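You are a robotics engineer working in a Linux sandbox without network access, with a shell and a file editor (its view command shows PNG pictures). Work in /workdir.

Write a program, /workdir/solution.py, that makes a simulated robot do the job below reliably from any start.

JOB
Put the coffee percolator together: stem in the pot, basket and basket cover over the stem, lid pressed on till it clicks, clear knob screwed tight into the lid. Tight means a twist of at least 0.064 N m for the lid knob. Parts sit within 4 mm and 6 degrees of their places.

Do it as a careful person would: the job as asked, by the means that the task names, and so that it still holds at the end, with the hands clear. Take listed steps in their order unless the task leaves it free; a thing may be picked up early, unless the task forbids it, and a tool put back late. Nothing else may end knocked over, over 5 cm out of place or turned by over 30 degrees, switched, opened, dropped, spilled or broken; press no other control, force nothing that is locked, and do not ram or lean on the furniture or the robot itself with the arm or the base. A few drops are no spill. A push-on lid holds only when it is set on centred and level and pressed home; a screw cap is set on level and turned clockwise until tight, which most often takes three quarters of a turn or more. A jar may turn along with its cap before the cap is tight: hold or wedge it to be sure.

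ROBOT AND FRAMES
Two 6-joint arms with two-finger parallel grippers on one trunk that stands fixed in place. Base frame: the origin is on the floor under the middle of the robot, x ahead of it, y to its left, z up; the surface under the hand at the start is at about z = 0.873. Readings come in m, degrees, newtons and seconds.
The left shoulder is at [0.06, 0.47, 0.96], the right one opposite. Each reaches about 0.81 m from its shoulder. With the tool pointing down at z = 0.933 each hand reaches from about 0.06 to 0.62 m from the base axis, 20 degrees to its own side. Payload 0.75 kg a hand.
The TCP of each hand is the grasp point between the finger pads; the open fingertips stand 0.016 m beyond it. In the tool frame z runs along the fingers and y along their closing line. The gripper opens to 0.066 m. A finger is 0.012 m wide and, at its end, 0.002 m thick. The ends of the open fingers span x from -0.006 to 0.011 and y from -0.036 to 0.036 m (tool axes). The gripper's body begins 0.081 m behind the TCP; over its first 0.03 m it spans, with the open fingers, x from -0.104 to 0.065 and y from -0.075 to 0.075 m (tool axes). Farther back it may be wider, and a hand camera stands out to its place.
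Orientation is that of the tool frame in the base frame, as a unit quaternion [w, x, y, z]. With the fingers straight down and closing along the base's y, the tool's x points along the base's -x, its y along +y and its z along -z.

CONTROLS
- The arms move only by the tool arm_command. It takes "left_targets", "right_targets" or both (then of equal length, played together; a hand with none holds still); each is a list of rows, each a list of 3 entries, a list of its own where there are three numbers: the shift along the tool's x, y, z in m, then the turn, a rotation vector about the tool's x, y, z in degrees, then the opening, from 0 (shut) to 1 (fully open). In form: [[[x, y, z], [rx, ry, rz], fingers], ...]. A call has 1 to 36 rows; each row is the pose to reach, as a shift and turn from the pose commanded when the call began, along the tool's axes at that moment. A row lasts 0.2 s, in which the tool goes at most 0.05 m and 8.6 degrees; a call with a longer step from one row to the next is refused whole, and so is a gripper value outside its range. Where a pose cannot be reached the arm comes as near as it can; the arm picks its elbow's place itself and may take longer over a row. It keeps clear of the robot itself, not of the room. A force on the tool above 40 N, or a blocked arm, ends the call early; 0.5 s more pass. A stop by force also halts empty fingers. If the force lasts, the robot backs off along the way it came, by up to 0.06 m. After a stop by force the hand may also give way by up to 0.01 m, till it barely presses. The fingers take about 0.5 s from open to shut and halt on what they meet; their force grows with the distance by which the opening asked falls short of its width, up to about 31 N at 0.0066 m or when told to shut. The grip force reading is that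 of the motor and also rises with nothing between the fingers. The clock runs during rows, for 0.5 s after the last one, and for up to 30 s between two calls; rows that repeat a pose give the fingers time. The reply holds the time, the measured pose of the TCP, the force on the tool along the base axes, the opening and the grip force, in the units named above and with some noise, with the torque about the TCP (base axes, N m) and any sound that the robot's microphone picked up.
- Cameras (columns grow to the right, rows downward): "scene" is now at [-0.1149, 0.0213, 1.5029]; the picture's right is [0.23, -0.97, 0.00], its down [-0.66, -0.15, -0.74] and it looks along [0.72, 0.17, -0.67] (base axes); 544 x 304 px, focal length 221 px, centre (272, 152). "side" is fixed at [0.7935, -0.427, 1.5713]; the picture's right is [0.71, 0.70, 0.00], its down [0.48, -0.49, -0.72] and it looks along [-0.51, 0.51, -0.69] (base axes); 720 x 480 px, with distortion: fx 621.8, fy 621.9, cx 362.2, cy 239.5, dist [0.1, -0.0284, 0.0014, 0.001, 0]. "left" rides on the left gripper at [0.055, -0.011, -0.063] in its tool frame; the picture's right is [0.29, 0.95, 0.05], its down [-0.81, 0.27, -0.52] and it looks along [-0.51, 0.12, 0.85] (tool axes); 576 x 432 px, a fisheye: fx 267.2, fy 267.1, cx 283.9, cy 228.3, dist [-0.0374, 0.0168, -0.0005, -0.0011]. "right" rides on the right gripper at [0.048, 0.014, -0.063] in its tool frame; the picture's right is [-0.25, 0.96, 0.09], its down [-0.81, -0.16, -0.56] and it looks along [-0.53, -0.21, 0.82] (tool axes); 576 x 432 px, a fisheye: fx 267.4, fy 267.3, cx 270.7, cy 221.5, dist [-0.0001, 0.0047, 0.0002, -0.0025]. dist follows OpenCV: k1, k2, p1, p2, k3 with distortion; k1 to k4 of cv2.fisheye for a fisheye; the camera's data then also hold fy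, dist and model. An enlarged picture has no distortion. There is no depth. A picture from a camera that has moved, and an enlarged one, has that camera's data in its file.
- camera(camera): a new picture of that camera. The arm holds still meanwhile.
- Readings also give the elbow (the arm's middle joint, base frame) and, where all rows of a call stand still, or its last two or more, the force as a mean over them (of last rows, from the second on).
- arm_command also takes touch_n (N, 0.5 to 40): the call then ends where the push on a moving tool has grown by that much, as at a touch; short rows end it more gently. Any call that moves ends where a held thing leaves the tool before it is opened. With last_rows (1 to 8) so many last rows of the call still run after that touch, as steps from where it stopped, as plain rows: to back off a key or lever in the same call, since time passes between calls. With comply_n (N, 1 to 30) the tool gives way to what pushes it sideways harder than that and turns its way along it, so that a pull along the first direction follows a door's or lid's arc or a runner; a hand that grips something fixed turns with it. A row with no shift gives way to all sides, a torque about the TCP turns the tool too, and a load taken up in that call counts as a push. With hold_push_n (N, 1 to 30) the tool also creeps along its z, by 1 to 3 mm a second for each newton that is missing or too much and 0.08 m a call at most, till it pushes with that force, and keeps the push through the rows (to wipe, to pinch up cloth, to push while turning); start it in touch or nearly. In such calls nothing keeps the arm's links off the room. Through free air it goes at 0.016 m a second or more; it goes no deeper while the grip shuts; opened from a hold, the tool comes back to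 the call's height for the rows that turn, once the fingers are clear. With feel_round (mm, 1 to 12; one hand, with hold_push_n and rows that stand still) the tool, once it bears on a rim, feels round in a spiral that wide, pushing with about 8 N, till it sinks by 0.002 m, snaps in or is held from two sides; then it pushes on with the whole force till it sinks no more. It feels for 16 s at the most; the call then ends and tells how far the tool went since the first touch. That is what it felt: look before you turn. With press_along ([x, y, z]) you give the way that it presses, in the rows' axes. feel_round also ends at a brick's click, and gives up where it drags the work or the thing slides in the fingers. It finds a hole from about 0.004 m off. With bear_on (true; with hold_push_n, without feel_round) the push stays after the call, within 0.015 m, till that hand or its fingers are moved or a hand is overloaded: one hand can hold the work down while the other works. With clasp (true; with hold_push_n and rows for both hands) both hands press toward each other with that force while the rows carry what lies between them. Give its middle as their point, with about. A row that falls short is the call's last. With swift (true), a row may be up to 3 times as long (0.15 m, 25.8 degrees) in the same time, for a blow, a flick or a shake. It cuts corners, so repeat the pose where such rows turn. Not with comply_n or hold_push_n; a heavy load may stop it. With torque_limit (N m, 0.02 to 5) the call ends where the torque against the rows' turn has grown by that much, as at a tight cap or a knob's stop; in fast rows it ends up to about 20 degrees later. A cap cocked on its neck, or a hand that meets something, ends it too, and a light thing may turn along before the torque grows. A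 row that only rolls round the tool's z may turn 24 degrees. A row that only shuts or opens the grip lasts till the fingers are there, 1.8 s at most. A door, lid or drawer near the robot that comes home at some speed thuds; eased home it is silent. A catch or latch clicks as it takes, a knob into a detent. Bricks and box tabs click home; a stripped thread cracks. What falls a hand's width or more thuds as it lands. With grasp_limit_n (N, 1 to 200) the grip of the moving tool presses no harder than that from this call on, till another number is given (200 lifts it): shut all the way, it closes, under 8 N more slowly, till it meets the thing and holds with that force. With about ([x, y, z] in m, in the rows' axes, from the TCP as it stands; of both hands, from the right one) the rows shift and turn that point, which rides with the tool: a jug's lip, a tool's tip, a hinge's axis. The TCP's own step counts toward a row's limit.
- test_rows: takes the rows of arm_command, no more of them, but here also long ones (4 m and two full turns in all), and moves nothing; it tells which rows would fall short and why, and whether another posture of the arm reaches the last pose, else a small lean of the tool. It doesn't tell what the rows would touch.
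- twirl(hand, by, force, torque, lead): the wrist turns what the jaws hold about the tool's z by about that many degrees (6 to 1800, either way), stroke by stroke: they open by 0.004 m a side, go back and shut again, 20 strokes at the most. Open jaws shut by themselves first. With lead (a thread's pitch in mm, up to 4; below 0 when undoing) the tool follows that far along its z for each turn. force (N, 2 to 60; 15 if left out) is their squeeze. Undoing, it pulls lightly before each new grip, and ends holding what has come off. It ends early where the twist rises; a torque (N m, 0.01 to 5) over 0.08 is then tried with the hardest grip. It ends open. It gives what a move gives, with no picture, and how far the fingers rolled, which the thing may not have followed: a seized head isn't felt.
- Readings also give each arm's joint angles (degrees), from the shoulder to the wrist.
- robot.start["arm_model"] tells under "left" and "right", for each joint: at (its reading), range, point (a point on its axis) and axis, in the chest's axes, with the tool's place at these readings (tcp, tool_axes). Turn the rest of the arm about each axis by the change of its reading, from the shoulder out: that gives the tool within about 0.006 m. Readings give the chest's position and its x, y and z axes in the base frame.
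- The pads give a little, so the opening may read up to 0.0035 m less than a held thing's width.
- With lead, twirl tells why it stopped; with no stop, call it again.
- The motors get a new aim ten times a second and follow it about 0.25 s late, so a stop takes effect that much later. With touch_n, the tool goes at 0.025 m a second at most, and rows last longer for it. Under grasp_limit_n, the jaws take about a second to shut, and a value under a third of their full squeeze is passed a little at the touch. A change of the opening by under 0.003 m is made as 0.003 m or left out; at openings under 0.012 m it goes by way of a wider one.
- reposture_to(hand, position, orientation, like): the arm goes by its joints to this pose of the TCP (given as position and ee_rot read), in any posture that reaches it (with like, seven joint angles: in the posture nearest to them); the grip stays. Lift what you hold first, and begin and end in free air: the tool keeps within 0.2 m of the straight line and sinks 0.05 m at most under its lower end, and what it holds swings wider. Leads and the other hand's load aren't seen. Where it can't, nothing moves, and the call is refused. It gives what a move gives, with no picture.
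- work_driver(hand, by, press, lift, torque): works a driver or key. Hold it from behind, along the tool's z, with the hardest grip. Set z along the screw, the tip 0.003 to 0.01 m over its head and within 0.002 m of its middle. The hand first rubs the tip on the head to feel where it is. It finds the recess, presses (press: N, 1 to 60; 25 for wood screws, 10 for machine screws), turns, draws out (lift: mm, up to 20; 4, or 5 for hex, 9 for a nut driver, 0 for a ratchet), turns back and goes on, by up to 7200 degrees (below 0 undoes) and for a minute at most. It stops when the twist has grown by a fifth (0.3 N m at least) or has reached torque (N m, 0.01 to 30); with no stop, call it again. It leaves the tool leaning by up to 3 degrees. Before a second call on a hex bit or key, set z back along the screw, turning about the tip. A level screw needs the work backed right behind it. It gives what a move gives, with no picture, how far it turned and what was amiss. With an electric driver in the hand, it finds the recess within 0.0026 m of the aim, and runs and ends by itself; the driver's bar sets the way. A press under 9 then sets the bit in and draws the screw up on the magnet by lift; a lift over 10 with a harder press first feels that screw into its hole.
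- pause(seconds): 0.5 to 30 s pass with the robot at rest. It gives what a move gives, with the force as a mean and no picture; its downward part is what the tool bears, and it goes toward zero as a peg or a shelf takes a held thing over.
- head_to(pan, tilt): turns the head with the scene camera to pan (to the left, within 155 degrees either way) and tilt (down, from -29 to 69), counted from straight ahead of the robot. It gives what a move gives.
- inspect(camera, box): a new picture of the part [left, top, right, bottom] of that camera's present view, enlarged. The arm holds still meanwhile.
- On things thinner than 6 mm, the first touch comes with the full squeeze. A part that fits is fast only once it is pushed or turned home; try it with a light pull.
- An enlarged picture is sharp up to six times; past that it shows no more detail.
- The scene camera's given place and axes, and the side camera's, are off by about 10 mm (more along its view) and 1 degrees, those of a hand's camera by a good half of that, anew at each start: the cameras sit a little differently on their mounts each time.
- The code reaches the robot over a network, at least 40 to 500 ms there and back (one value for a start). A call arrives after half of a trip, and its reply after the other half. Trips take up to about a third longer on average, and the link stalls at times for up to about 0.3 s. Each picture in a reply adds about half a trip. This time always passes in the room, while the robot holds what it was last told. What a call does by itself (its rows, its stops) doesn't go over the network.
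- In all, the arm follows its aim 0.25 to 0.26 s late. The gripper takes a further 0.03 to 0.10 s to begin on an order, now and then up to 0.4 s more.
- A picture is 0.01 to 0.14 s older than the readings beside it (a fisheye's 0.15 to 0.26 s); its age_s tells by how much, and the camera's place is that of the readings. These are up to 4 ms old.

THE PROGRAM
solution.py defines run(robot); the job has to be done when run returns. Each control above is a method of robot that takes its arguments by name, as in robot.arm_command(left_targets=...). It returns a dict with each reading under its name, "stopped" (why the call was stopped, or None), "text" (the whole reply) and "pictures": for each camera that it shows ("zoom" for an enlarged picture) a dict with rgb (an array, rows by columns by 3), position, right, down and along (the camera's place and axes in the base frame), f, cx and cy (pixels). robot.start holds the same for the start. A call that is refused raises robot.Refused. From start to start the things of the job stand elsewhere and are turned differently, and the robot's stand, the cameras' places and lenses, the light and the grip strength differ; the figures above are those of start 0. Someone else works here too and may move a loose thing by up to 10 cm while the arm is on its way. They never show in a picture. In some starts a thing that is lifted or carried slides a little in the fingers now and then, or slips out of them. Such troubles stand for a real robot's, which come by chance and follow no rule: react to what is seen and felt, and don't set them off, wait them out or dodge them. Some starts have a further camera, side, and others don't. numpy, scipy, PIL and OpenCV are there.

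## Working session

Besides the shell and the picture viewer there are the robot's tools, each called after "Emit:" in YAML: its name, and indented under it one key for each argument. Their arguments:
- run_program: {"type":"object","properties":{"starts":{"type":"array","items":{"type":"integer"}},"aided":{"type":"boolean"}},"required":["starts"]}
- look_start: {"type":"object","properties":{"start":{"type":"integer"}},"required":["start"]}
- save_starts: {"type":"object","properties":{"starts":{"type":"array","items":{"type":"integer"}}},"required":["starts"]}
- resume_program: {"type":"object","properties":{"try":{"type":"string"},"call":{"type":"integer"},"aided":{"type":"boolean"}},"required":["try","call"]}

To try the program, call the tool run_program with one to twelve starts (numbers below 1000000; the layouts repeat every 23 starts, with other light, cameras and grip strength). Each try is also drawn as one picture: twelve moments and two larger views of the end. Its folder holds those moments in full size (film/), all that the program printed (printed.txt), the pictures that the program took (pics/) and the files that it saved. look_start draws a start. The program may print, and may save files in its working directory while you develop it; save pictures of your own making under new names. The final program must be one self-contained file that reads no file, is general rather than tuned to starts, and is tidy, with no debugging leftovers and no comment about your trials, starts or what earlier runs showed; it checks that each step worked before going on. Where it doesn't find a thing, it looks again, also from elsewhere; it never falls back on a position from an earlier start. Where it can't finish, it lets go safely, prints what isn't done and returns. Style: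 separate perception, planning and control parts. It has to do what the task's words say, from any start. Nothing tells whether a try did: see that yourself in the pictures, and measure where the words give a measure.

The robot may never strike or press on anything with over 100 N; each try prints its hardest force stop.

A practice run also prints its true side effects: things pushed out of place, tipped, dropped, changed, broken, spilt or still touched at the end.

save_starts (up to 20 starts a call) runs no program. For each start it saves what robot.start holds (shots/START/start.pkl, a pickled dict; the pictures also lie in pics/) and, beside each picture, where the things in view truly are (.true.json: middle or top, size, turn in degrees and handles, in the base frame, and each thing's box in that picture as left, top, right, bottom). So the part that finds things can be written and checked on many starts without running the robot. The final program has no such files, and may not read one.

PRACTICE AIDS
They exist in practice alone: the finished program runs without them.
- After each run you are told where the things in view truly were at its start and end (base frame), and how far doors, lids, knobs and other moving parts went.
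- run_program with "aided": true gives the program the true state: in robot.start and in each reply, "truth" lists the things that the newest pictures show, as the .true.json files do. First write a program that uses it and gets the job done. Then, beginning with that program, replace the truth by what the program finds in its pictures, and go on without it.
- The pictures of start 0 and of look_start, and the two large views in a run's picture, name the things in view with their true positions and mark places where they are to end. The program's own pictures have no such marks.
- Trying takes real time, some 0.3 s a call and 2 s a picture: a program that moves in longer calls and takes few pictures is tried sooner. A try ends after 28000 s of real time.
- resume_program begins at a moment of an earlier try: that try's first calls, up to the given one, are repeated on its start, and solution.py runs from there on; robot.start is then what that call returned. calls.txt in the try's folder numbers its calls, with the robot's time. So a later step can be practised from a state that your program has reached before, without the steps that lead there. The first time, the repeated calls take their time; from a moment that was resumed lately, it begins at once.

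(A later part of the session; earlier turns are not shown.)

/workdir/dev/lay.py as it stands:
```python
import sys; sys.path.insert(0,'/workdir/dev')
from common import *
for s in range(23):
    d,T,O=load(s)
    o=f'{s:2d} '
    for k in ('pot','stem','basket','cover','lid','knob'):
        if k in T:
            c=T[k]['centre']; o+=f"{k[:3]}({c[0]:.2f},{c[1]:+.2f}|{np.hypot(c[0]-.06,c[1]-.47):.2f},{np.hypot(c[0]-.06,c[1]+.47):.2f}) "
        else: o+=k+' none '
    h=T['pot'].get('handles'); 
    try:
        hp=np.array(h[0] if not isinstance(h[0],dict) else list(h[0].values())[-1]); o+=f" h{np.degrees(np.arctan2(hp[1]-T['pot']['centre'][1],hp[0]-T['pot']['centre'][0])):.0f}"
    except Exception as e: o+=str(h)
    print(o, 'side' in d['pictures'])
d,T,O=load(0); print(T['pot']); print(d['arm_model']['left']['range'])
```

```bash
cd /workdir && cat dev/t_phys.py dev/t_p2.py dev/t_p5.py dev/t_p6.py dev/t_tiles.py dev/tile1.py dev/tile3.py dev/tile4.py dev/lib.py dev/common.py
```

```text
import pickle,os,time
NAMES={'percolator pot':'pot','percolator stem':'stem','percolator basket':'basket','basket cover':'cover','percolator lid':'lid','lid knob':'knob'}
np.set_printoptions(precision=2,suppress=True,linewidth=200)
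NP=[0]
def snap(v,bodies,screens,tag):
    k=1.5; im=cv2.resize(np.ascontiguousarray(v.rgb[...,::-1]),None,fx=k,fy=k,interpolation=cv2.INTER_CUBIC)
    for b in bodies:
        P,T,_=v.open_outline(b,screens)
        if len(P)==0: continue
        u,n=v.trace(P,T); w=v.match(u,n,1.2)[1]; u=(u+.5)*k-.5
        for i,x in enumerate(u): cv2.circle(im,tuple(np.rint(x*16).astype(int)),12,(0,0,255) if w[i]<0.4 else (0,255,255),-1,cv2.LINE_AA,4)
    NP[0]+=1; cv2.imwrite(f'v{NP[0]:03d}_{tag}.jpg',im)
GRIP={'stem':(124,3.83),'basket':(31,6.75),'cover':(11,7.71),'lid':(23.5,18.14),'knob':(9.5,15.07)}
SEAT={'stem':3,'basket':66.6,'cover':106,'lid':127.4,'knob':153.9}
class X:
    def __init__(s,robot,saved=None):
        s.robot=robot; st=robot.start
        if saved: robot.start={**saved['start'],**{k:v for k,v in st.items() if k!='pictures'},'pictures':{}}
        s.start0={k:v for k,v in robot.start.items() if k!='pictures'}
        chains={h:Chain(robot.start,h) for h in('left','right')}; s.cal=cal=Calibration(chains,0.872); s.arms={h:Arm(robot,h,cal) for h in chains}; s.cams={h:Camera(robot,h,cal,s.arms[h]) for h in chains}; s.scene=Camera(robot,'scene',cal)
        s.arm,s.cam=s.arms['left'],s.cams['left']; s.held=None; s.inside=[]
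        if saved:
            cal.state,cal.covariance,s.P,s.inside,s.handle=[saved[k] for k in('state','cov','P','inside','handle')]; s.frozen=True
            if saved['held']: s.held=Body(s.shape(saved['held'][0]),Pose(*saved['held'][1:])); s.name=saved['held'][0]; s.arm.opening=0
            s.arm.aim=saved['aim']; s.arm.unsure[:]=False
        else:
            T={NAMES[t['name']]:t for t in robot.start['truth'] if t['name'] in NAMES}; s.P={k:np.array(t['centre'][:2]) for k,t in T.items()}; s.handle=T['pot']['yaw']*DEG; s.P['pot']-=0.0125*heading(s.handle)[:2]; s.frozen=False
    def save(s,tag):
        pickle.dump(dict(start=s.start0,state=s.cal.state,cov=s.cal.covariance,P=s.P,inside=s.inside,handle=s.handle,aim=s.arm.aim,held=s.held and (s.name,s.held.pose.p,s.held.pose.R)),open(f'state_{tag}.pkl','wb')); print('SAVED',tag,'time',s.arm.reply['time'])
    def shape(s,k): return SHAPES[k].scaled(s.cal.scale)
    def body(s,k): return Body(s.shape(k),Pose([*s.P['pot'],s.cal.counter+SEAT[k]*MM*s.cal.scale] if k in s.inside else [*s.P[k],s.cal.counter]))
    def fingers(s): return [Block(s.arm.tool.to_world(x),0.0015) for x in finger_corners(s.arm.gap)]
    def look(s,k,reach=None,tag=''):
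        b=s.body(k); reach=reach or np.clip(3*s.cam.doubt(b.pose.p),0.012,0.035); sh=s.cam.look(b.extent(),reach*0.7)
        scr=s.fingers()+[s.body(o) for o in list(s.P)+s.inside if o!=k]+([Body(s.held.shape,s.arm.tool@s.held.pose)] if s.held else [])
        g=locate(sh,b,scr,reach); ok=g.score>0.5 and g.shown>0.25; snap(sh,[g],scr,k+tag)
        print(f'  v{NP[0]} look',k,round(g.score,2),round(g.shown,2),'d',(g.pose.p-b.pose.p)/MM,'top',(g.at(b.shape.height)-b.at(b.shape.height))/MM,g.pose.axis[:2]/DEG)
        if ok and k in s.P:
            if not s.frozen and k!='knob' and g.shown>0.6: s.cal.add_standing(k,sh,g); g.pose=s.cal.eye(sh.camera,sh.q,sh.bracket)@Pose(sh.pose.to_local(g.pose.p)*s.cal.scale/g.shape.scale,sh.pose.R.T@g.pose.R)
            s.P[k]=g.at(g.shape.pivot)[:2]
        return g
    def inhand(s,tag=''):
        b=Body(s.held.shape,s.arm.tool@s.held.pose); sh=s.cam.look(b.extent(),0.006); scr=s.fingers()+[s.body('pot')]; g=locate(sh,b,scr,0.008,5*DEG); snap(sh,[g],scr,'held'+tag)
        new=s.arm.tool.inverse()@g.pose; print(f'  v{NP[0]} held',round(g.score,2),round(g.shown,2),'d',(new.p-s.held.pose.p)/MM,(new.axis-s.held.pose.axis)/DEG,'tilt',g.pose.axis[:2]/DEG,'foot',(g.pose.p-s.body('pot').pose.p)/MM,'gap',s.arm.gap)
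        if g.score>0.4: s.held.pose=new
    def room(s,skip=()):
        c=[[*s.P[k],s.shape(k).radius,s.cal.counter+s.shape(k).height] for k in s.P if k not in skip and k!='stem']
        if 'stem' in s.P and 'stem' not in skip: c+=[[*s.P['stem'],0.04,s.cal.counter+0.015],[*s.P['stem'],0.008,s.cal.counter+0.145]]
        if 'pot' not in skip: c+=[[*(s.P['pot']+r*heading(s.handle)[:2]),0.012,s.cal.counter+0.128] for r in(-0.058,0.065,0.085)]+[[*s.P['pot'],0.018 if k!='stem' else 0.004,s.body(k).at(s.shape(k).height)[2]] for k in s.inside]
        return Room(s.cal.counter,c)
    def pilot(s,skip=(),gap=None): return Pilot(s.arm.chain,s.room(skip),gap or s.arm.gap,s.held)
    def travel(s,goal,pace=0.03):
        t=time.time(); r=s.pilot().route(s.arm.tool,goal)
        if r is None: raise Trouble('no route')
        s.arm.follow([s.arm.joints_for(p) for p in r],pace); print('  travel',len(r),'miss',(goal.p-s.arm.tool.p)/MM)
    def grasp(s,k,foot,yaw,pitch):
        R=attitude(yaw,pitch); back=4*MM if k in('cover','lid') else 7*MM
        return Pose(foot+UP*(GRIP[k][0]*MM*s.cal.scale+back*np.cos(pitch)+4*MM*abs(np.sin(pitch)))-R@[PAD_MIDDLE,0,FINGERTIP-back],R)
    def bestyaw(s,fn,lifts,pl):
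        def sc(y):
            c=min(pl.clearance(fn(y).shifted(UP*l)) for l in lifts)
            return -9 if c<0 else min(c,0.03)+min(s.arm.chain.slack(fn(y).shifted(UP*max(lifts))),0.04)-abs(s.arm.chain.inverse(fn(y))[5]-s.arm.q[5])*0.001-(abs(s.arm.chain.inverse(fn(y))[5])>165*DEG)
        y=max(np.arange(-180,180,7.5)*DEG,key=sc); print('  yaw',y/DEG,sc(y),s.arm.chain.inverse(fn(y))/DEG); return y
    def calibrate(s):
        for g in(0.03,0.066): s.arm.grip(g); s.cam.calibrate_mount()
        for ks,yaw,pitch in ((('cover','lid'),-40,0),(('basket','cover'),30,10),(('pot','cover'),-130,-25),(('pot','lid'),110,-40),(('basket','stem'),60,-10),(('pot','basket'),-30,20)):
            c=np.mean([s.body(k).at(0.03) for k in ks],0); R=attitude(yaw*DEG,pitch*DEG); tool=Pose(c-R@s.cam.mount.to_world(unit([0,-.4,1])*0.28),R)
            if s.pilot().clearance(tool)<0.02: print('skip',ks); continue
            s.travel(tool)
            for k in ks: s.look(k)
        print('cal',s.cal.scale,s.cal.counter,s.cal.state[:6]/DEG)
    def pick(s,k,pitch):
        print('PICK',k); gap=min(2*GRIP[k][1]*MM+0.018,0.066); s.arm.opening=gap
        y=s.bestyaw(lambda y:s.grasp(k,s.body(k).pose.p,y,pitch),(0,0.05),s.pilot((k,),gap)); G=lambda:s.grasp(k,s.body(k).pose.p,y,pitch); tip=(0,0,FINGERTIP)
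        s.travel(G().shifted(UP*0.04)); s.look(k); s.arm.line(G().shifted(UP*0.022)); print('  settle',s.arm.settle(G().shifted(UP*0.022),tip,1.5*MM,4*MM)/MM)
        s.arm.line(G(),0.008); print('  down',(G().p-s.arm.tool.p)/MM,s.arm.settle(G(),tip,1*MM,1*MM)/MM); t0=s.arm.tool
        s.arm.grip(0); s.arm.grip(0); print('  gap',s.arm.gap,2*GRIP[k][1],s.arm.reply['left_gripper_force'],(s.arm.tool.p-t0.p)/MM)
        s.held=Body(s.shape(k),s.arm.tool.inverse()@s.body(k).pose); s.name=k; del s.P[k]; s.inhand('shut'); s.arm.line(s.arm.tool.shifted(UP*0.03),0.01); s.inhand('up')
    def over(s,foot,yaw):
        R=swing(attitude(0,0)@s.held.pose.axis,UP)@attitude(0,0); R=turn([0,0,yaw])@R; return Pose(foot-R@s.held.pose.p,R)
    def side(s,tag):
        c=s.body('pot').at(0.14); snap(s.scene.look([c],0.08),[],[],'scene'+tag)
    def put(s,k):
        print('PUT',k); base=lambda:s.body('pot').pose.p; entry=(146 if k in('basket','cover') else 135 if k!='knob' else 160.5)*MM*s.cal.scale; seat=SEAT[k]*MM*s.cal.scale; hov=max(entry,0.146)+0.012
        y=s.bestyaw(lambda y:s.over(base()+UP*hov,y),(0,0.005),s.pilot()); s.travel(s.over(base()+UP*hov,y),0.02); s.inhand('over'); keep=s.P['pot'].copy(); s.look('pot'); s.P['pot']=keep
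        xy=s.tip if k in('basket','cover') else s.P['pot']; G=lambda z:s.over(np.r_[xy,s.cal.counter+z],y); pt=s.held.pose.p
        miss=lambda z:(G(z).to_world(pt)-s.arm.tool.to_world(pt))/MM
        s.arm.line(G(entry+4*MM),0.004); t=s.arm.reply['time']; print('  pre',miss(entry+4*MM),s.arm.settle(G(entry+3*MM),pt,0.5*MM,1.5*MM)/MM,s.arm.reply['time']-t); s.side('pre'); s.save(k+'_pre')
        for z in [z for z in (entry-3*MM,entry-12*MM) if z>seat+3*MM]+[seat+2*MM,seat-2*MM]:
            s.arm.line(G(z),0.006); print('  at',round(z/MM),miss(z),s.arm.reply['left_contact_force']); keep=s.held.pose; s.inhand('low'); s.held.pose=keep
        s.save(k+'_seat')
    def release(s,k):
        s.arm.grip(s.arm.gap+0.012); s.held=None; s.inside.append(k); s.arm.line(s.pilot().raised(s.arm.tool,s.cal.counter+0.2),0.01); s.look('pot'); g=s.look(k); s.side('done')
        if k=='stem': s.tip=g.at(g.shape.height)[:2]
        if k=='basket': s.tip=g.at(0.079)[:2]
        s.save(k+'_done')
def movepot(x,to):
    s=x; base=s.body('pot').pose.p; sc=s.cal.scale; pl=s.pilot(('pot',),0.018); best=None
    def G(foot,a,side,pitch):
        R=attitude(a+side*np.pi/2,pitch); return Pose(foot+heading(a)*48.5*MM*sc+UP*(135*MM*sc-8*MM)-R@[PAD_MIDDLE,0,FINGERTIP-7*MM],R)
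    dest=np.r_[to,s.cal.counter]
    for a in np.arange(0,360,10)*DEG:
        if abs(np.sin(a-s.handle))<0.5: continue
        for side in(-1,1):
            for pitch in np.arange(-45,46,7.5)*DEG:
                ps=[G(f,a,side,pitch).shifted(UP*h) for f in(base,dest) for h in(0,0.04)]
                if min(pl.clearance(p) for p in ps)<0.01 or min(s.arm.chain.slack(p) for p in ps)<0.02: continue
                if abs(s.arm.chain.inverse(ps[0])[5]-s.arm.chain.inverse(ps[2])[5])>2: continue
                c=abs(pitch)+0.1*abs(s.arm.chain.inverse(ps[0])[5]-s.arm.q[5])
                if best is None or c<best[0]: best=(c,a,side,pitch)
    print('pinch',np.array(best)/DEG,s.handle/DEG); g=lambda f:G(f,*best[1:]); tip=(0,0,FINGERTIP)
    s.arm.opening=0.018; s.travel(g(base).shifted(UP*0.04)); s.look('pot'); base=s.body('pot').pose.p
    s.arm.line(g(base).shifted(UP*0.022),0.008); s.arm.line(g(base),0.008); print('down',(g(base).p-s.arm.tool.p)/MM,s.arm.settle(g(base),tip,1*MM,2*MM)/MM)
    s.arm.grip(0); s.arm.grip(0); t0=s.arm.tool; s.rel=rel=t0.inverse()@s.body('pot').pose
    def rep(tag):
        c=(s.arm.tool@rel); s.P['pot']=c.p[:2]; r=s.robot.camera(camera='scene'); print(tag,'pred',c.p-[0,0,s.cal.counter],c.axis[:2]/DEG,s.arm.reply['left_contact_force'],s.arm.gap,[(t['centre'],t['tilt'],t['yaw'],t['foot_top_z']) for t in r['truth'] if t['name']=='percolator pot']); snap(s.scene.look([c.p+UP*0.08],0.1),[],[],'scene'+tag)
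    rep('shut')
    for h in(0.018,):
        s.arm.line(t0.shifted(UP*h),0.004,False); rep('up')
    s.arm.line(t0.shifted(UP*0.018+dest-base),0.012,False); rep('moved')
    s.arm.line(t0.shifted(UP*0.002+dest-base),0.004,False); rep('down')
    s.arm.grip(0.018); rep('open'); s.arm.line(s.arm.tool.shifted(UP*0.05),0.01); s.look('pot',0.015); s.look('cover'); s.save('moved')
def run(robot):
    x=X(robot,pickle.load(open('/workdir/runs/012_start4/state_cover_done.pkl','rb')))
    for i in range(4):
        try: movepot(x,[0.40,0.22]); break
        except Trouble as e:
            r=x.arm.reply; print('TROUBLE',r['text'].split('right_position')[0],list(r)); x.side('slip'); p=x.arm.tool@x.rel; x.P['pot']=p.p[:2]
            r=robot.pause(seconds=1); print(r['text'].split('right_position')[0])
            x.arm.grip(0.018); x.arm.line(x.arm.tool.shifted(UP*0.04),0.01); x.look('pot',0.02)
    x.pick('lid',-20*DEG); x.put('lid')
    a=x.arm
    for f in(8,16,24,30):
        r=robot.arm_command(left_targets=[[[0,0,0],[0,0,0],0]]*8,hold_push_n=f,press_along=(a.tool.R.T@-UP).tolist()); a.read(r); a.resync(); print(f,(a.tool@x.held.pose).p-x.body('pot').pose.p,r['text'].split('left_position')[0],r['left_contact_force'],[k for k in r if 'left' not in k and 'right' not in k],r.get('sound'))
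    x.side('pressed'); x.save('pressed')
def brief(r): return ' | '.join(l.replace('left_','') for l in r['text'].split('\n') if not l.startswith(('right_','chest','head p','left_elbow','left_ee','left_con')))
def tr(robot):
    r=robot.camera(camera='left'); return [(t['name'][-4:],t['centre'],t['tilt'],t['yaw']) for t in r['truth'] if t['name'] in('percolator pot','percolator lid','lid knob')]
C=np.array([0.29,0.29,0.29,1.15,1.15,1.15])*DEG
def press(x,forces,h):
    a=x.arm; q0=a.q.copy(); pt=(a.tool@x.held.pose).to_world([0,0,h]); J=a.chain.jacobian(q0+x.cal.offsets('left'),pt)
    for f in forces:
        a.send([q0+a.lag(q0,0)+C*(J[:3].T@(-UP*f))]*4); r=a.reply
        print(f,((a.tool@x.held.pose).p-x.body('pot').pose.p)/MM,(a.tool@x.held.pose).axis[:2]/DEG,r['left_mean force'],r.get('heard'),tr(x.robot)[1:])
def pick(x,k,p):
    for i in range(4):
        keep=x.P[k]
        try: return x.pick(k,p)
        except Trouble as e:
            print('TROUBLE',brief(x.arm.reply)); x.P[k]=keep; x.held=None; x.arm.grip(0.05); x.arm.line(x.arm.tool.shifted(UP*0.02))
def run(robot):
    x=X(robot,pickle.load(open('/workdir/runs/016_start4/state_moved.pkl','rb'))); a=x.arm; x.look('pot',0.02)
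    pick(x,'lid',-20*DEG); x.put('lid'); press(x,(4,8,12,16,20,24,12,0,-3,0),0.008)
    x.release('lid'); g=x.look('lid'); x.P['pot']=g.at(0.033)[:2]; print('lid z',g.pose.p[2]-x.cal.counter)
    x.travel(Pose([*x.P['knob'],x.cal.counter+0.08],attitude(-127*DEG,0))); x.P['knob']=np.array([t for t in tr(robot) if t[0]=='knob'][0][1][:2]); x.save('knobseen')
    pick(x,'knob',0); x.put('knob'); press(x,(4,),0)
    for i in range(5):
        r=robot.twirl(hand='left',by=180,force=25,torque=0.08,lead=2); a.read(r); a.resync(); a.opening=a.gap; print(brief(r)); print(tr(robot))
def brief(r): return ' | '.join(l.replace('left_','') for l in r['text'].split('\n') if not l.startswith(('right_','chest','head p','left_elbow','left_ee','left_con')))
def tr(robot):
    r=robot.camera(camera='left'); return [(t['name'][-4:],t['centre'],t['tilt'],t['yaw']) for t in r['truth'] if t['name'] in('percolator pot','percolator lid','lid knob')]
C=np.array([0.29,0.29,0.29,1.15,1.15,1.15])*DEG
def press(x,forces,h):
    a=x.arm; q0=a.q.copy(); pt=(a.tool@x.held.pose).to_world([0,0,h]); J=a.chain.jacobian(q0+x.cal.offsets('left'),pt)
    for f in forces:
        a.send([q0+a.lag(q0,0)+C*(J[:3].T@(-UP*f))]*4); r=a.reply
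        print(f,((a.tool@x.held.pose).p-x.body('pot').pose.p)/MM,(a.tool@x.held.pose).axis[:2]/DEG,r['left_mean force'],r.get('heard'),tr(x.robot)[1:])
def pick(x,k,p):
    for i in range(4):
        keep=x.P[k]
        try: return x.pick(k,p)
        except Trouble as e:
            print('TROUBLE',brief(x.arm.reply)); x.P[k]=keep; x.held=None; x.arm.grip(0.05); x.arm.line(x.arm.tool.shifted(UP*0.02))
def run(robot):
    x=X(robot,pickle.load(open('/workdir/runs/020_start4/state_knob_seat.pkl','rb'))); a=x.arm; f=open('log.txt','w')
    press(x,(4,0),0); a.grip(0.045); print(tr(robot)); x.held=None; x.inside.append('knob')
    for stroke in range(3):
        g=x.look('lid'); top=g.at(g.shape.height); goal=Pose(top+UP*(FINGERTIP+5*MM),attitude(yaw_of(a.tool),0)); q=a.joints_for(goal); q[5]=168*DEG
        a.follow([q]); goal=Pose(goal.p,attitude(yaw_of(a.tool),0)); print('settle',a.settle(goal,(0,0,0.01),0.6*MM,1.5*MM)/MM); a.grip(0); a.grip(0); q0=a.q.copy(); J=a.chain.jacobian(q0+x.cal.offsets('left'),top)
        base=q0+a.lag(q0,0)+C*(J[:3].T@(-UP*8)); a.send([base]*3)
        for k in range(1,17):
            e=np.eye(6)[5]*DEG; a.send([base-e*(k*20-10),base-e*k*20,base-e*k*20,base-e*k*20]); r=a.reply; t=tr(robot)
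            print(stroke,k*20,'lag %.2f'%((a.aim-a.q)[5]/DEG),r['left_wrist_torque'],r['left_mean force'],a.gap,'z %.1f'%((a.tool.p[2]-top[2])/MM),r.get('heard'),'pot',t[0][3],'lid',t[1][3],'knob',t[2][1:],file=f,flush=True)
        a.send([a.aim-C*(J[:3].T@(-UP*8))]*2); a.grip(0.045)
import pickle
def run(robot):
    chains={s:Chain(robot.start,s) for s in('left','right')}; cal=Calibration(chains,0.872); arms={s:Arm(robot,s,cal) for s in chains}; cams={s:Camera(robot,s,cal,arms[s]) for s in chains}
    for s,y in(('left',0.4),('right',-0.4)): arms[s].follow([arms[s].joints_for(Pose([0.28,y,1.15],attitude(0,0)))],0.04)
    r=robot.head_to(pan=5,tilt=45); r=robot.camera(camera='scene'); D=dict(start=robot.start,truth=r['truth'],plain=r['pictures']['scene'],tiles=[],hand=[]); sc=Camera(robot,'scene',cal); sc.adopt(D['plain'])
    for top in(84,160):
        for left in(146,282): D['tiles'].append(robot.inspect(camera='scene',box=[left,top,left+136,top+76])['pictures']['zoom'])
    a,c=arms['left'],cams['left']; c.calibrate_mount()
    for p,yaw,pitch in(((0.38,0.2,1.13),-40,10),((0.47,0.1,1.13),115,-42)):
        a.follow([a.joints_for(Pose(p,attitude(yaw*DEG,pitch*DEG)))],0.04); sh=c.enlarge([110,20,470,380]); D['hand'].append((dict(rgb=sh.rgb,f=sh.focal,cx=sh.centre[0]+.5,cy=sh.centre[1]+.5),sh.pose.p,sh.pose.R,a.tool.p,a.tool.R))
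    pickle.dump(D,open('tiles.pkl','wb'))
from lib import *
def mosaic(D):
    t=D['tiles']; p=dict(t[0],rgb=np.vstack([np.hstack([t[0]['rgb'],t[1]['rgb']]),np.hstack([t[2]['rgb'],t[3]['rgb']])])); return View(p,camera_pose(p))
def truth(D):
    T={NAMES[t['name']]:t for t in D['start']['truth']+D['truth'] if t['name'] in NAMES}; P={k:np.array(t['centre'][:2]) for k,t in T.items()}; P['pot']-=0.0125*heading(T['pot']['yaw']*DEG)[:2]; return T,P
def sets(): 
    for f in sorted(glob.glob('/workdir/runs/023*/tiles.pkl')): yield f.split('/')[-2],pickle.load(open(f,'rb'))
if __name__=='__main__':
  for n,D in sets():
    v=mosaic(D); T,P=truth(D); t=time.time(); print(n)
    for k in SHAPES:
        C=scan(v,SHAPES[k],Pose(),np.array([0.45,0.05,0.87]),0.45,[]); o=''
        R=[(c,refine(v,b,[],3)) for c,b in C]
        good=[(i,c,s) for i,(c,s) in enumerate(R) if norm(s.pose.p[:2]-P[k])<0.06]; bad=[(i,c,s) for i,(c,s) in enumerate(R) if norm(s.pose.p[:2]-P[k])>=0.06]
        for L in(good,bad):
            if L: i,c,s=max(L,key=lambda x:x[2].score); o+=f' #{i} {c:.2f}>{s.score:.2f} z{(s.pose.p[2]-.87)/MM:+.0f} |'
            else: o+=' - |'
        print(f'  {k}',o,end='')
    print(round(time.time()-t,1))
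from tile1 import *
from scipy.optimize import least_squares
np.set_printoptions(precision=1)
OUT={}
for n,D in sets():
    v=mosaic(D); T,P=truth(D); S={}; sc=truescale(T); z=np.mean([t['foot_top_z'][0] for t in T.values()])
    for k in list(SHAPES)[:5]:
        C=scan(v,SHAPES[k],Pose(),np.r_[P[k],0.87],0.05,[],2); S[k]=max([locate(v,b,[],0.004,1*DEG,0.08) for c,b in C],key=lambda s:s.score)
    def res(x):
        E=v.pose@Pose().nudged(x*[MM,MM,MM,DEG,DEG,DEG]); o=[]
        for k,s in S.items():
            h=s.shape.height/2; p=E.to_world(v.pose.to_local(s.at(h))*sc); d=p-np.r_[P[k],z+h*sc]; r=unit(p-E.p); o+=list((d-r*(d@r)*0.85)/MM/0.6)
        return np.r_[o,x/[10,10,25,1,1,1]]
    r=least_squares(res,np.zeros(6)); print(n[-2:],round(sc,3),round(z,3),D['plain']['f'],r.x,round(np.std(r.fun[:15])*.6,2),[round(norm(s.pose.p[:2]+(z-s.pose.p[2])*(lambda r:r[:2]/r[2])(s.pose.p-v.pose.p)-P[k])/MM) for k,s in S.items()])
    OUT[n]=(r.x*[MM,MM,MM,DEG,DEG,DEG],sc,z)
pickle.dump(OUT,open('/tmp/scenecal.pkl','wb'))
from tile1 import *
CAL=pickle.load(open('/tmp/scenecal.pkl','rb')); ims=[]
def join(a,b,axis):
    ea,eb=np.take(a,[-2,-1],axis).mean(axis),np.take(b,[0,1],axis).mean(axis); m=eb.mean(1)>np.median(eb.mean(1))*0.9
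    return np.concatenate([a,b*np.median(ea[m]/eb[m],0)],axis)
for n,D in sets():
    t=[x['rgb'].astype(np.float32) for x in D['tiles']]; p=dict(D['tiles'][0],rgb=join(join(t[0],t[1],1),join(t[2],t[3],1),0).clip(0,255).astype(np.uint8)); x,sc,z=CAL[n]
    v=View(p,camera_pose(p)@Pose().nudged(x)); T,P=truth(D); parts=[]; o=n[-2:]; t=time.time()
    for k in('pot','stem','lid','basket','cover','knob'):
        scr=[s for p in parts for s in p]; s=find(v,SHAPES[k].scaled(sc),[Pose()],np.array([0.45,0.05,z]),0.45,scr,0.02)
        if s is None: o+=f' {k} NONE'; continue
        o+=f' {k} {likeness(v,s,scr):.2f} {norm(s.pose.p[:2]-P[k])/MM:.0f}'; parts.append([s])
        if k=='knob': o+=f' f{faintness(v,s):.2f}'
        if k=='pot': h,l=find_handle(v,s,[]); o+=f" h{wrap(h-T['pot']['yaw']*DEG)/DEG:.0f} l{l/MM:.0f}"; parts[0]+=handle_and_spout(s,h)
    W=Worktop(v,z,parts); print(o,len(W.clutter),round(time.time()-t,1))
    im=sample(v.rgb,v.project(W.points).reshape(*W.SHAPE,2))[...,::-1].copy(); im[W.distance==0]=im[W.distance==0]*[0.5,0.5,0.5]+[0,0,110]; im=cv2.resize(im,None,fx=2,fy=2)
    for c in W.clutter: cv2.circle(im,tuple(((c[:2]-W.CORNER)/W.CELL*2)[::-1].astype(int)),1+int((c[4]-z)/0.05),(255,255,0),-1)
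    ims.append(im[::-1,::-1].copy())
mont(ims[1:],3,550,'/workdir/view/m.png')
import sys,glob,time,pickle; sys.path.insert(0,'/workdir/dev')
for _f in sorted(glob.glob('/workdir/src/*.py')): exec(compile(open(_f).read(),_f,'exec'))
from common import load,starts,logpics,NAMES
from mont import mont
np.set_printoptions(precision=3,suppress=True,linewidth=200)
def draw(v,bodies,screens=(),k=1.5,crop=True):
    im=cv2.resize(np.ascontiguousarray(v.rgb[...,::-1]),None,fx=k,fy=k,interpolation=cv2.INTER_CUBIC); U=[]
    for b in bodies if isinstance(bodies,list) else [bodies]:
        P,T,_=v.open_outline(b,screens)
        if len(P)==0: continue
        u,n=v.trace(P,T); w=v.match(u,n,1.2)[1]; u=(u+.5)*k-.5; U.append(u)
        for i,x in enumerate(u): cv2.circle(im,tuple(np.rint(x*16).astype(int)),12,(0,0,255) if w[i]<0.4 else (0,255,255),-1,cv2.LINE_AA,4)
    if crop and U:
        u=np.vstack(U); a=np.maximum(u.min(0)-30,0).astype(int); b=np.maximum(u.max(0)+30,a+10).astype(int); im=im[a[1]:b[1],a[0]:b[0]]
    return im
def truebody(t,name,scale=1): return Body(SHAPES[name].scaled(scale),Pose(t['centre'][:2]+[(t['foot_top_z'][0]+t['foot_top_z'][1]+t['centre'][2])/3-SHAPES[name].height*scale/2]))
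def truescale(T): return np.sum([T[k]['size'][2]+(T[k]['size'][1]+T[k]['size'][0] if k!='pot' else 0) for k in T])/np.sum([SHAPES[k].height+(4*SHAPES[k].radius if k!='pot' else 0) for k in T])
import pickle, json, glob, os, numpy as np, cv2
NAMES={'percolator pot':'pot','percolator stem':'stem','percolator basket':'basket','basket cover':'cover','percolator lid':'lid','lid knob':'knob'}
def load(s):
    d=pickle.load(open(f'/workdir/shots/{s}/start.pkl','rb'))
    T={};O=[]
    for f in glob.glob(f'/workdir/shots/{s}/pics/*.true.json'):
        for t in json.load(open(f))['things']:
            if t['name'] in NAMES: T[NAMES[t['name']]]=t
            elif not any(o['name']==t['name'] and o['centre']==t['centre'] for o in O): O.append(t)
    return d,T,O
def starts(): return sorted(int(x) for x in os.listdir('/workdir/shots'))
def logpics(run):
    L=pickle.load(open(glob.glob(f'/workdir/runs/{run}*/log.pkl')[0],'rb')); out=[]; last=None
    for tag,r in L:
        if 'left_position' in r: last=r
        if tag!='start':
            for c,p in r['pictures'].items(): out.append((tag,c,p,last))
    return out
```

```bash
cd /workdir && python3 dev/lay.py; cat runs/021*/printed.txt | tail -20; ls shots | head -40
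```

```text
 0 pot(0.54,+0.07|0.63,0.72) ste(0.36,+0.28|0.36,0.80) bas(0.45,-0.14|0.72,0.51) cov(0.40,+0.15|0.46,0.70) lid(0.49,+0.29|0.47,0.87) kno(0.34,+0.01|0.54,0.55)  h-44 True
 1 pot(0.50,+0.04|0.61,0.67) ste(0.37,+0.24|0.38,0.78) bas(0.50,+0.21|0.51,0.81) cov(0.38,+0.11|0.49,0.66) lid(0.47,-0.18|0.77,0.50) kno(0.34,-0.02|0.57,0.53)  h-79 True
 2 pot(0.55,+0.04|0.65,0.71) ste(0.41,-0.04|0.61,0.56) bas(0.45,-0.17|0.75,0.49) cov(0.54,+0.17|0.57,0.80) lid(0.39,+0.17|0.45,0.72) kno(0.43,+0.05|0.56,0.64)  h-3 True
 3 pot(0.58,-0.03|0.72,0.68) ste(0.40,+0.20|0.43,0.75) bas(0.43,-0.22|0.78,0.45) cov(0.42,+0.07|0.54,0.65) lid(0.52,+0.13|0.57,0.76) kno(0.41,-0.03|0.61,0.56)  h-55 True
 4 pot(0.51,+0.06|0.61,0.70) ste(0.32,+0.27|0.33,0.78) bas(0.46,+0.29|0.43,0.86) cov(0.37,+0.17|0.43,0.71) lid(0.38,-0.04|0.60,0.54) kno(0.31,+0.12|0.43,0.64)  h-95 True
 5 pot(0.53,+0.04|0.64,0.69) ste(0.44,+0.29|0.42,0.85) bas(0.52,+0.21|0.53,0.82) cov(0.41,+0.19|0.45,0.75) lid(0.46,-0.13|0.72,0.53) kno(0.69,+0.12|0.72,0.87)  h-105 True
 6 pot(0.50,+0.13|0.56,0.74) ste(0.34,+0.29|0.33,0.80) bas(0.38,-0.11|0.66,0.48) cov(0.34,+0.11|0.46,0.65) lid(0.45,+0.29|0.43,0.85) kno(0.42,+0.02|0.58,0.60)  h-147 True
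 7 pot(0.59,+0.05|0.68,0.75) ste(0.38,+0.28|0.37,0.82) bas(0.52,+0.29|0.49,0.88) cov(0.41,+0.02|0.57,0.61) lid(0.43,-0.19|0.76,0.47) kno(0.46,+0.20|0.48,0.79)  h95 True
 8 pot(0.51,+0.01|0.64,0.66) ste(0.35,+0.23|0.38,0.76) bas(0.35,-0.06|0.61,0.50) cov(0.36,+0.10|0.48,0.64) lid(0.45,+0.19|0.48,0.77) kno(0.38,-0.17|0.72,0.44)  h-56 True
 9 pot(0.52,+0.01|0.65,0.66) ste(0.41,+0.26|0.41,0.81) bas(0.37,-0.10|0.65,0.49) cov(0.35,+0.09|0.48,0.63) lid(0.48,+0.17|0.52,0.76) kno(0.37,-0.01|0.57,0.56)  h13 True
10 pot(0.52,+0.05|0.62,0.70) ste(0.33,+0.28|0.33,0.79) bas(0.44,+0.27|0.43,0.83) cov(0.37,+0.01|0.56,0.57) lid(0.47,-0.18|0.77,0.50) kno(0.40,+0.35|0.36,0.89)  h-31 True
11 pot(0.49,+0.11|0.56,0.72) ste(0.34,+0.25|0.36,0.78) bas(0.46,+0.27|0.45,0.84) cov(0.32,+0.07|0.47,0.60) lid(0.41,-0.07|0.64,0.53) kno(0.40,+0.20|0.43,0.76)  h25 True
12 pot(0.51,+0.03|0.63,0.67) ste(0.31,+0.25|0.34,0.76) bas(0.38,-0.20|0.74,0.41) cov(0.33,+0.03|0.51,0.57) lid(0.43,+0.23|0.44,0.80) kno(0.52,-0.09|0.72,0.60)  h138 True
13 pot(0.50,-0.05|0.68,0.61) ste(0.36,+0.24|0.38,0.77) bas(0.33,-0.11|0.64,0.45) cov(0.36,+0.08|0.49,0.63) lid(0.47,+0.28|0.45,0.86) kno(0.45,+0.18|0.49,0.75)  h-75 True
14 pot(0.54,+0.06|0.63,0.71) ste(0.29,+0.31|0.28,0.81) bas(0.41,+0.31|0.38,0.86) cov(0.31,+0.18|0.39,0.69) lid(0.40,-0.03|0.60,0.56) kno(0.40,+0.23|0.42,0.78)  h-81 True
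15 pot(0.59,+0.02|0.70,0.72) ste(0.38,+0.16|0.45,0.71) bas(0.48,+0.26|0.47,0.85) cov(0.40,+0.06|0.53,0.63) lid(0.45,-0.24|0.81,0.45) kno(0.38,-0.04|0.60,0.54)  h-24 True
16 pot(0.54,+0.20|0.55,0.82) ste(0.36,+0.33|0.33,0.85) bas(0.46,+0.06|0.57,0.66) cov(0.36,+0.19|0.41,0.73) lid(0.49,+0.32|0.46,0.90) kno(0.58,+0.03|0.69,0.72)  h-9 True
17 pot(0.47,+0.14|0.52,0.73) ste(0.27,+0.36|0.24,0.85) bas(0.47,+0.38|0.42,0.94) cov(0.33,+0.14|0.43,0.67) lid(0.45,-0.10|0.69,0.54) kno(0.36,+0.03|0.53,0.59)  h-56 True
18 pot(0.50,+0.08|0.59,0.70) ste(0.34,+0.26|0.35,0.78) bas(0.44,+0.28|0.43,0.84) cov(0.37,+0.15|0.45,0.70) lid(0.46,-0.08|0.68,0.56) kno(0.34,+0.04|0.52,0.58)  h-75 True
19 pot(0.57,+0.07|0.65,0.74) ste(0.40,+0.25|0.41,0.80) bas(0.53,+0.21|0.54,0.83) cov(0.39,+0.12|0.48,0.67) lid(0.51,-0.18|0.79,0.53) kno(0.40,+0.02|0.57,0.59)  h-166 True
20 pot(0.56,-0.00|0.68,0.68) ste(0.44,+0.13|0.51,0.71) bas(0.54,+0.20|0.55,0.83) cov(0.41,+0.03|0.56,0.61) lid(0.44,-0.22|0.79,0.45) kno(0.47,-0.13|0.73,0.53)  h-83 True
21 pot(0.42,+0.04|0.56,0.63) ste(0.31,+0.02|0.52,0.55) bas(0.36,-0.14|0.68,0.45) cov(0.33,+0.19|0.39,0.71) lid(0.46,+0.20|0.48,0.78) kno(0.54,-0.01|0.68,0.66)  h99 True
22 pot(0.53,-0.01|0.67,0.66) ste(0.43,+0.22|0.45,0.78) bas(0.56,+0.22|0.56,0.85) cov(0.41,+0.11|0.50,0.68) lid(0.44,-0.18|0.75,0.48) kno(0.34,-0.10|0.63,0.46)  h30 True
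{'name': 'percolator pot', 'centre': [0.541, 0.065, 0.941], 'size': [0.165, 0.104, 0.135], 'yaw': -45.0, 'tilt': 0, 'foot_top_z': [0.873, 1.009], 'handles': [[0.594, 0.013, 0.955]], 'box': [142, 243, 215, 350]}
[[-175.0, 175.0], [-104.0, 70.0], [0.0, 0.0], [2.0, 178.0], [-175.0, 175.0], [-105.0, 126.0], [-175.0, 175.0]]
4 [  0.13  -0.04 157.25] [-1.13  0.64] [2.42, -1.43, 9.96] None [(' lid', [0.401, 0.215, 1.017], 0, 120.0), ('knob', [0.4, 0.215, 1.046], 1, -158.0)]
0 [ -0.03  -0.12 157.32] [-1.05  0.54] [-1.5, 1.4, -0.67] None [(' lid', [0.401, 0.215, 1.017], 0, 120.0), ('knob', [0.401, 0.215, 1.046], 0, -158.0)]
[(' pot', [0.4, 0.203, 0.941], 0, -94.0), (' lid', [0.401, 0.215, 1.017], 0, 120.0), ('knob', [0.401, 0.215, 1.046], 0, -158.0)]
  v1 look lid 0.89 0.92 d [-0.12 -0.    0.04] top [-0.28  0.11  0.04] [-0.27  0.2 ]
settle [-0.03  0.28 -1.35]
  v2 look lid 0.87 0.91 d [0.23 0.26 0.3 ] top [0.15 0.29 0.29] [-0.15  0.05]
settle [-0.14  0.11 -0.98]
  v3 look lid 0.91 0.91 d [-1.45  2.82 -0.25] top [-1.31  2.89 -0.25] [0.25 0.11]
settle [-0.18  0.2  -0.12]
0
1
10
11
12
13
14
15
16
17
18
19
2
20
21
22
23
24
25
3
4
46
47
5
6
7
8
9
```

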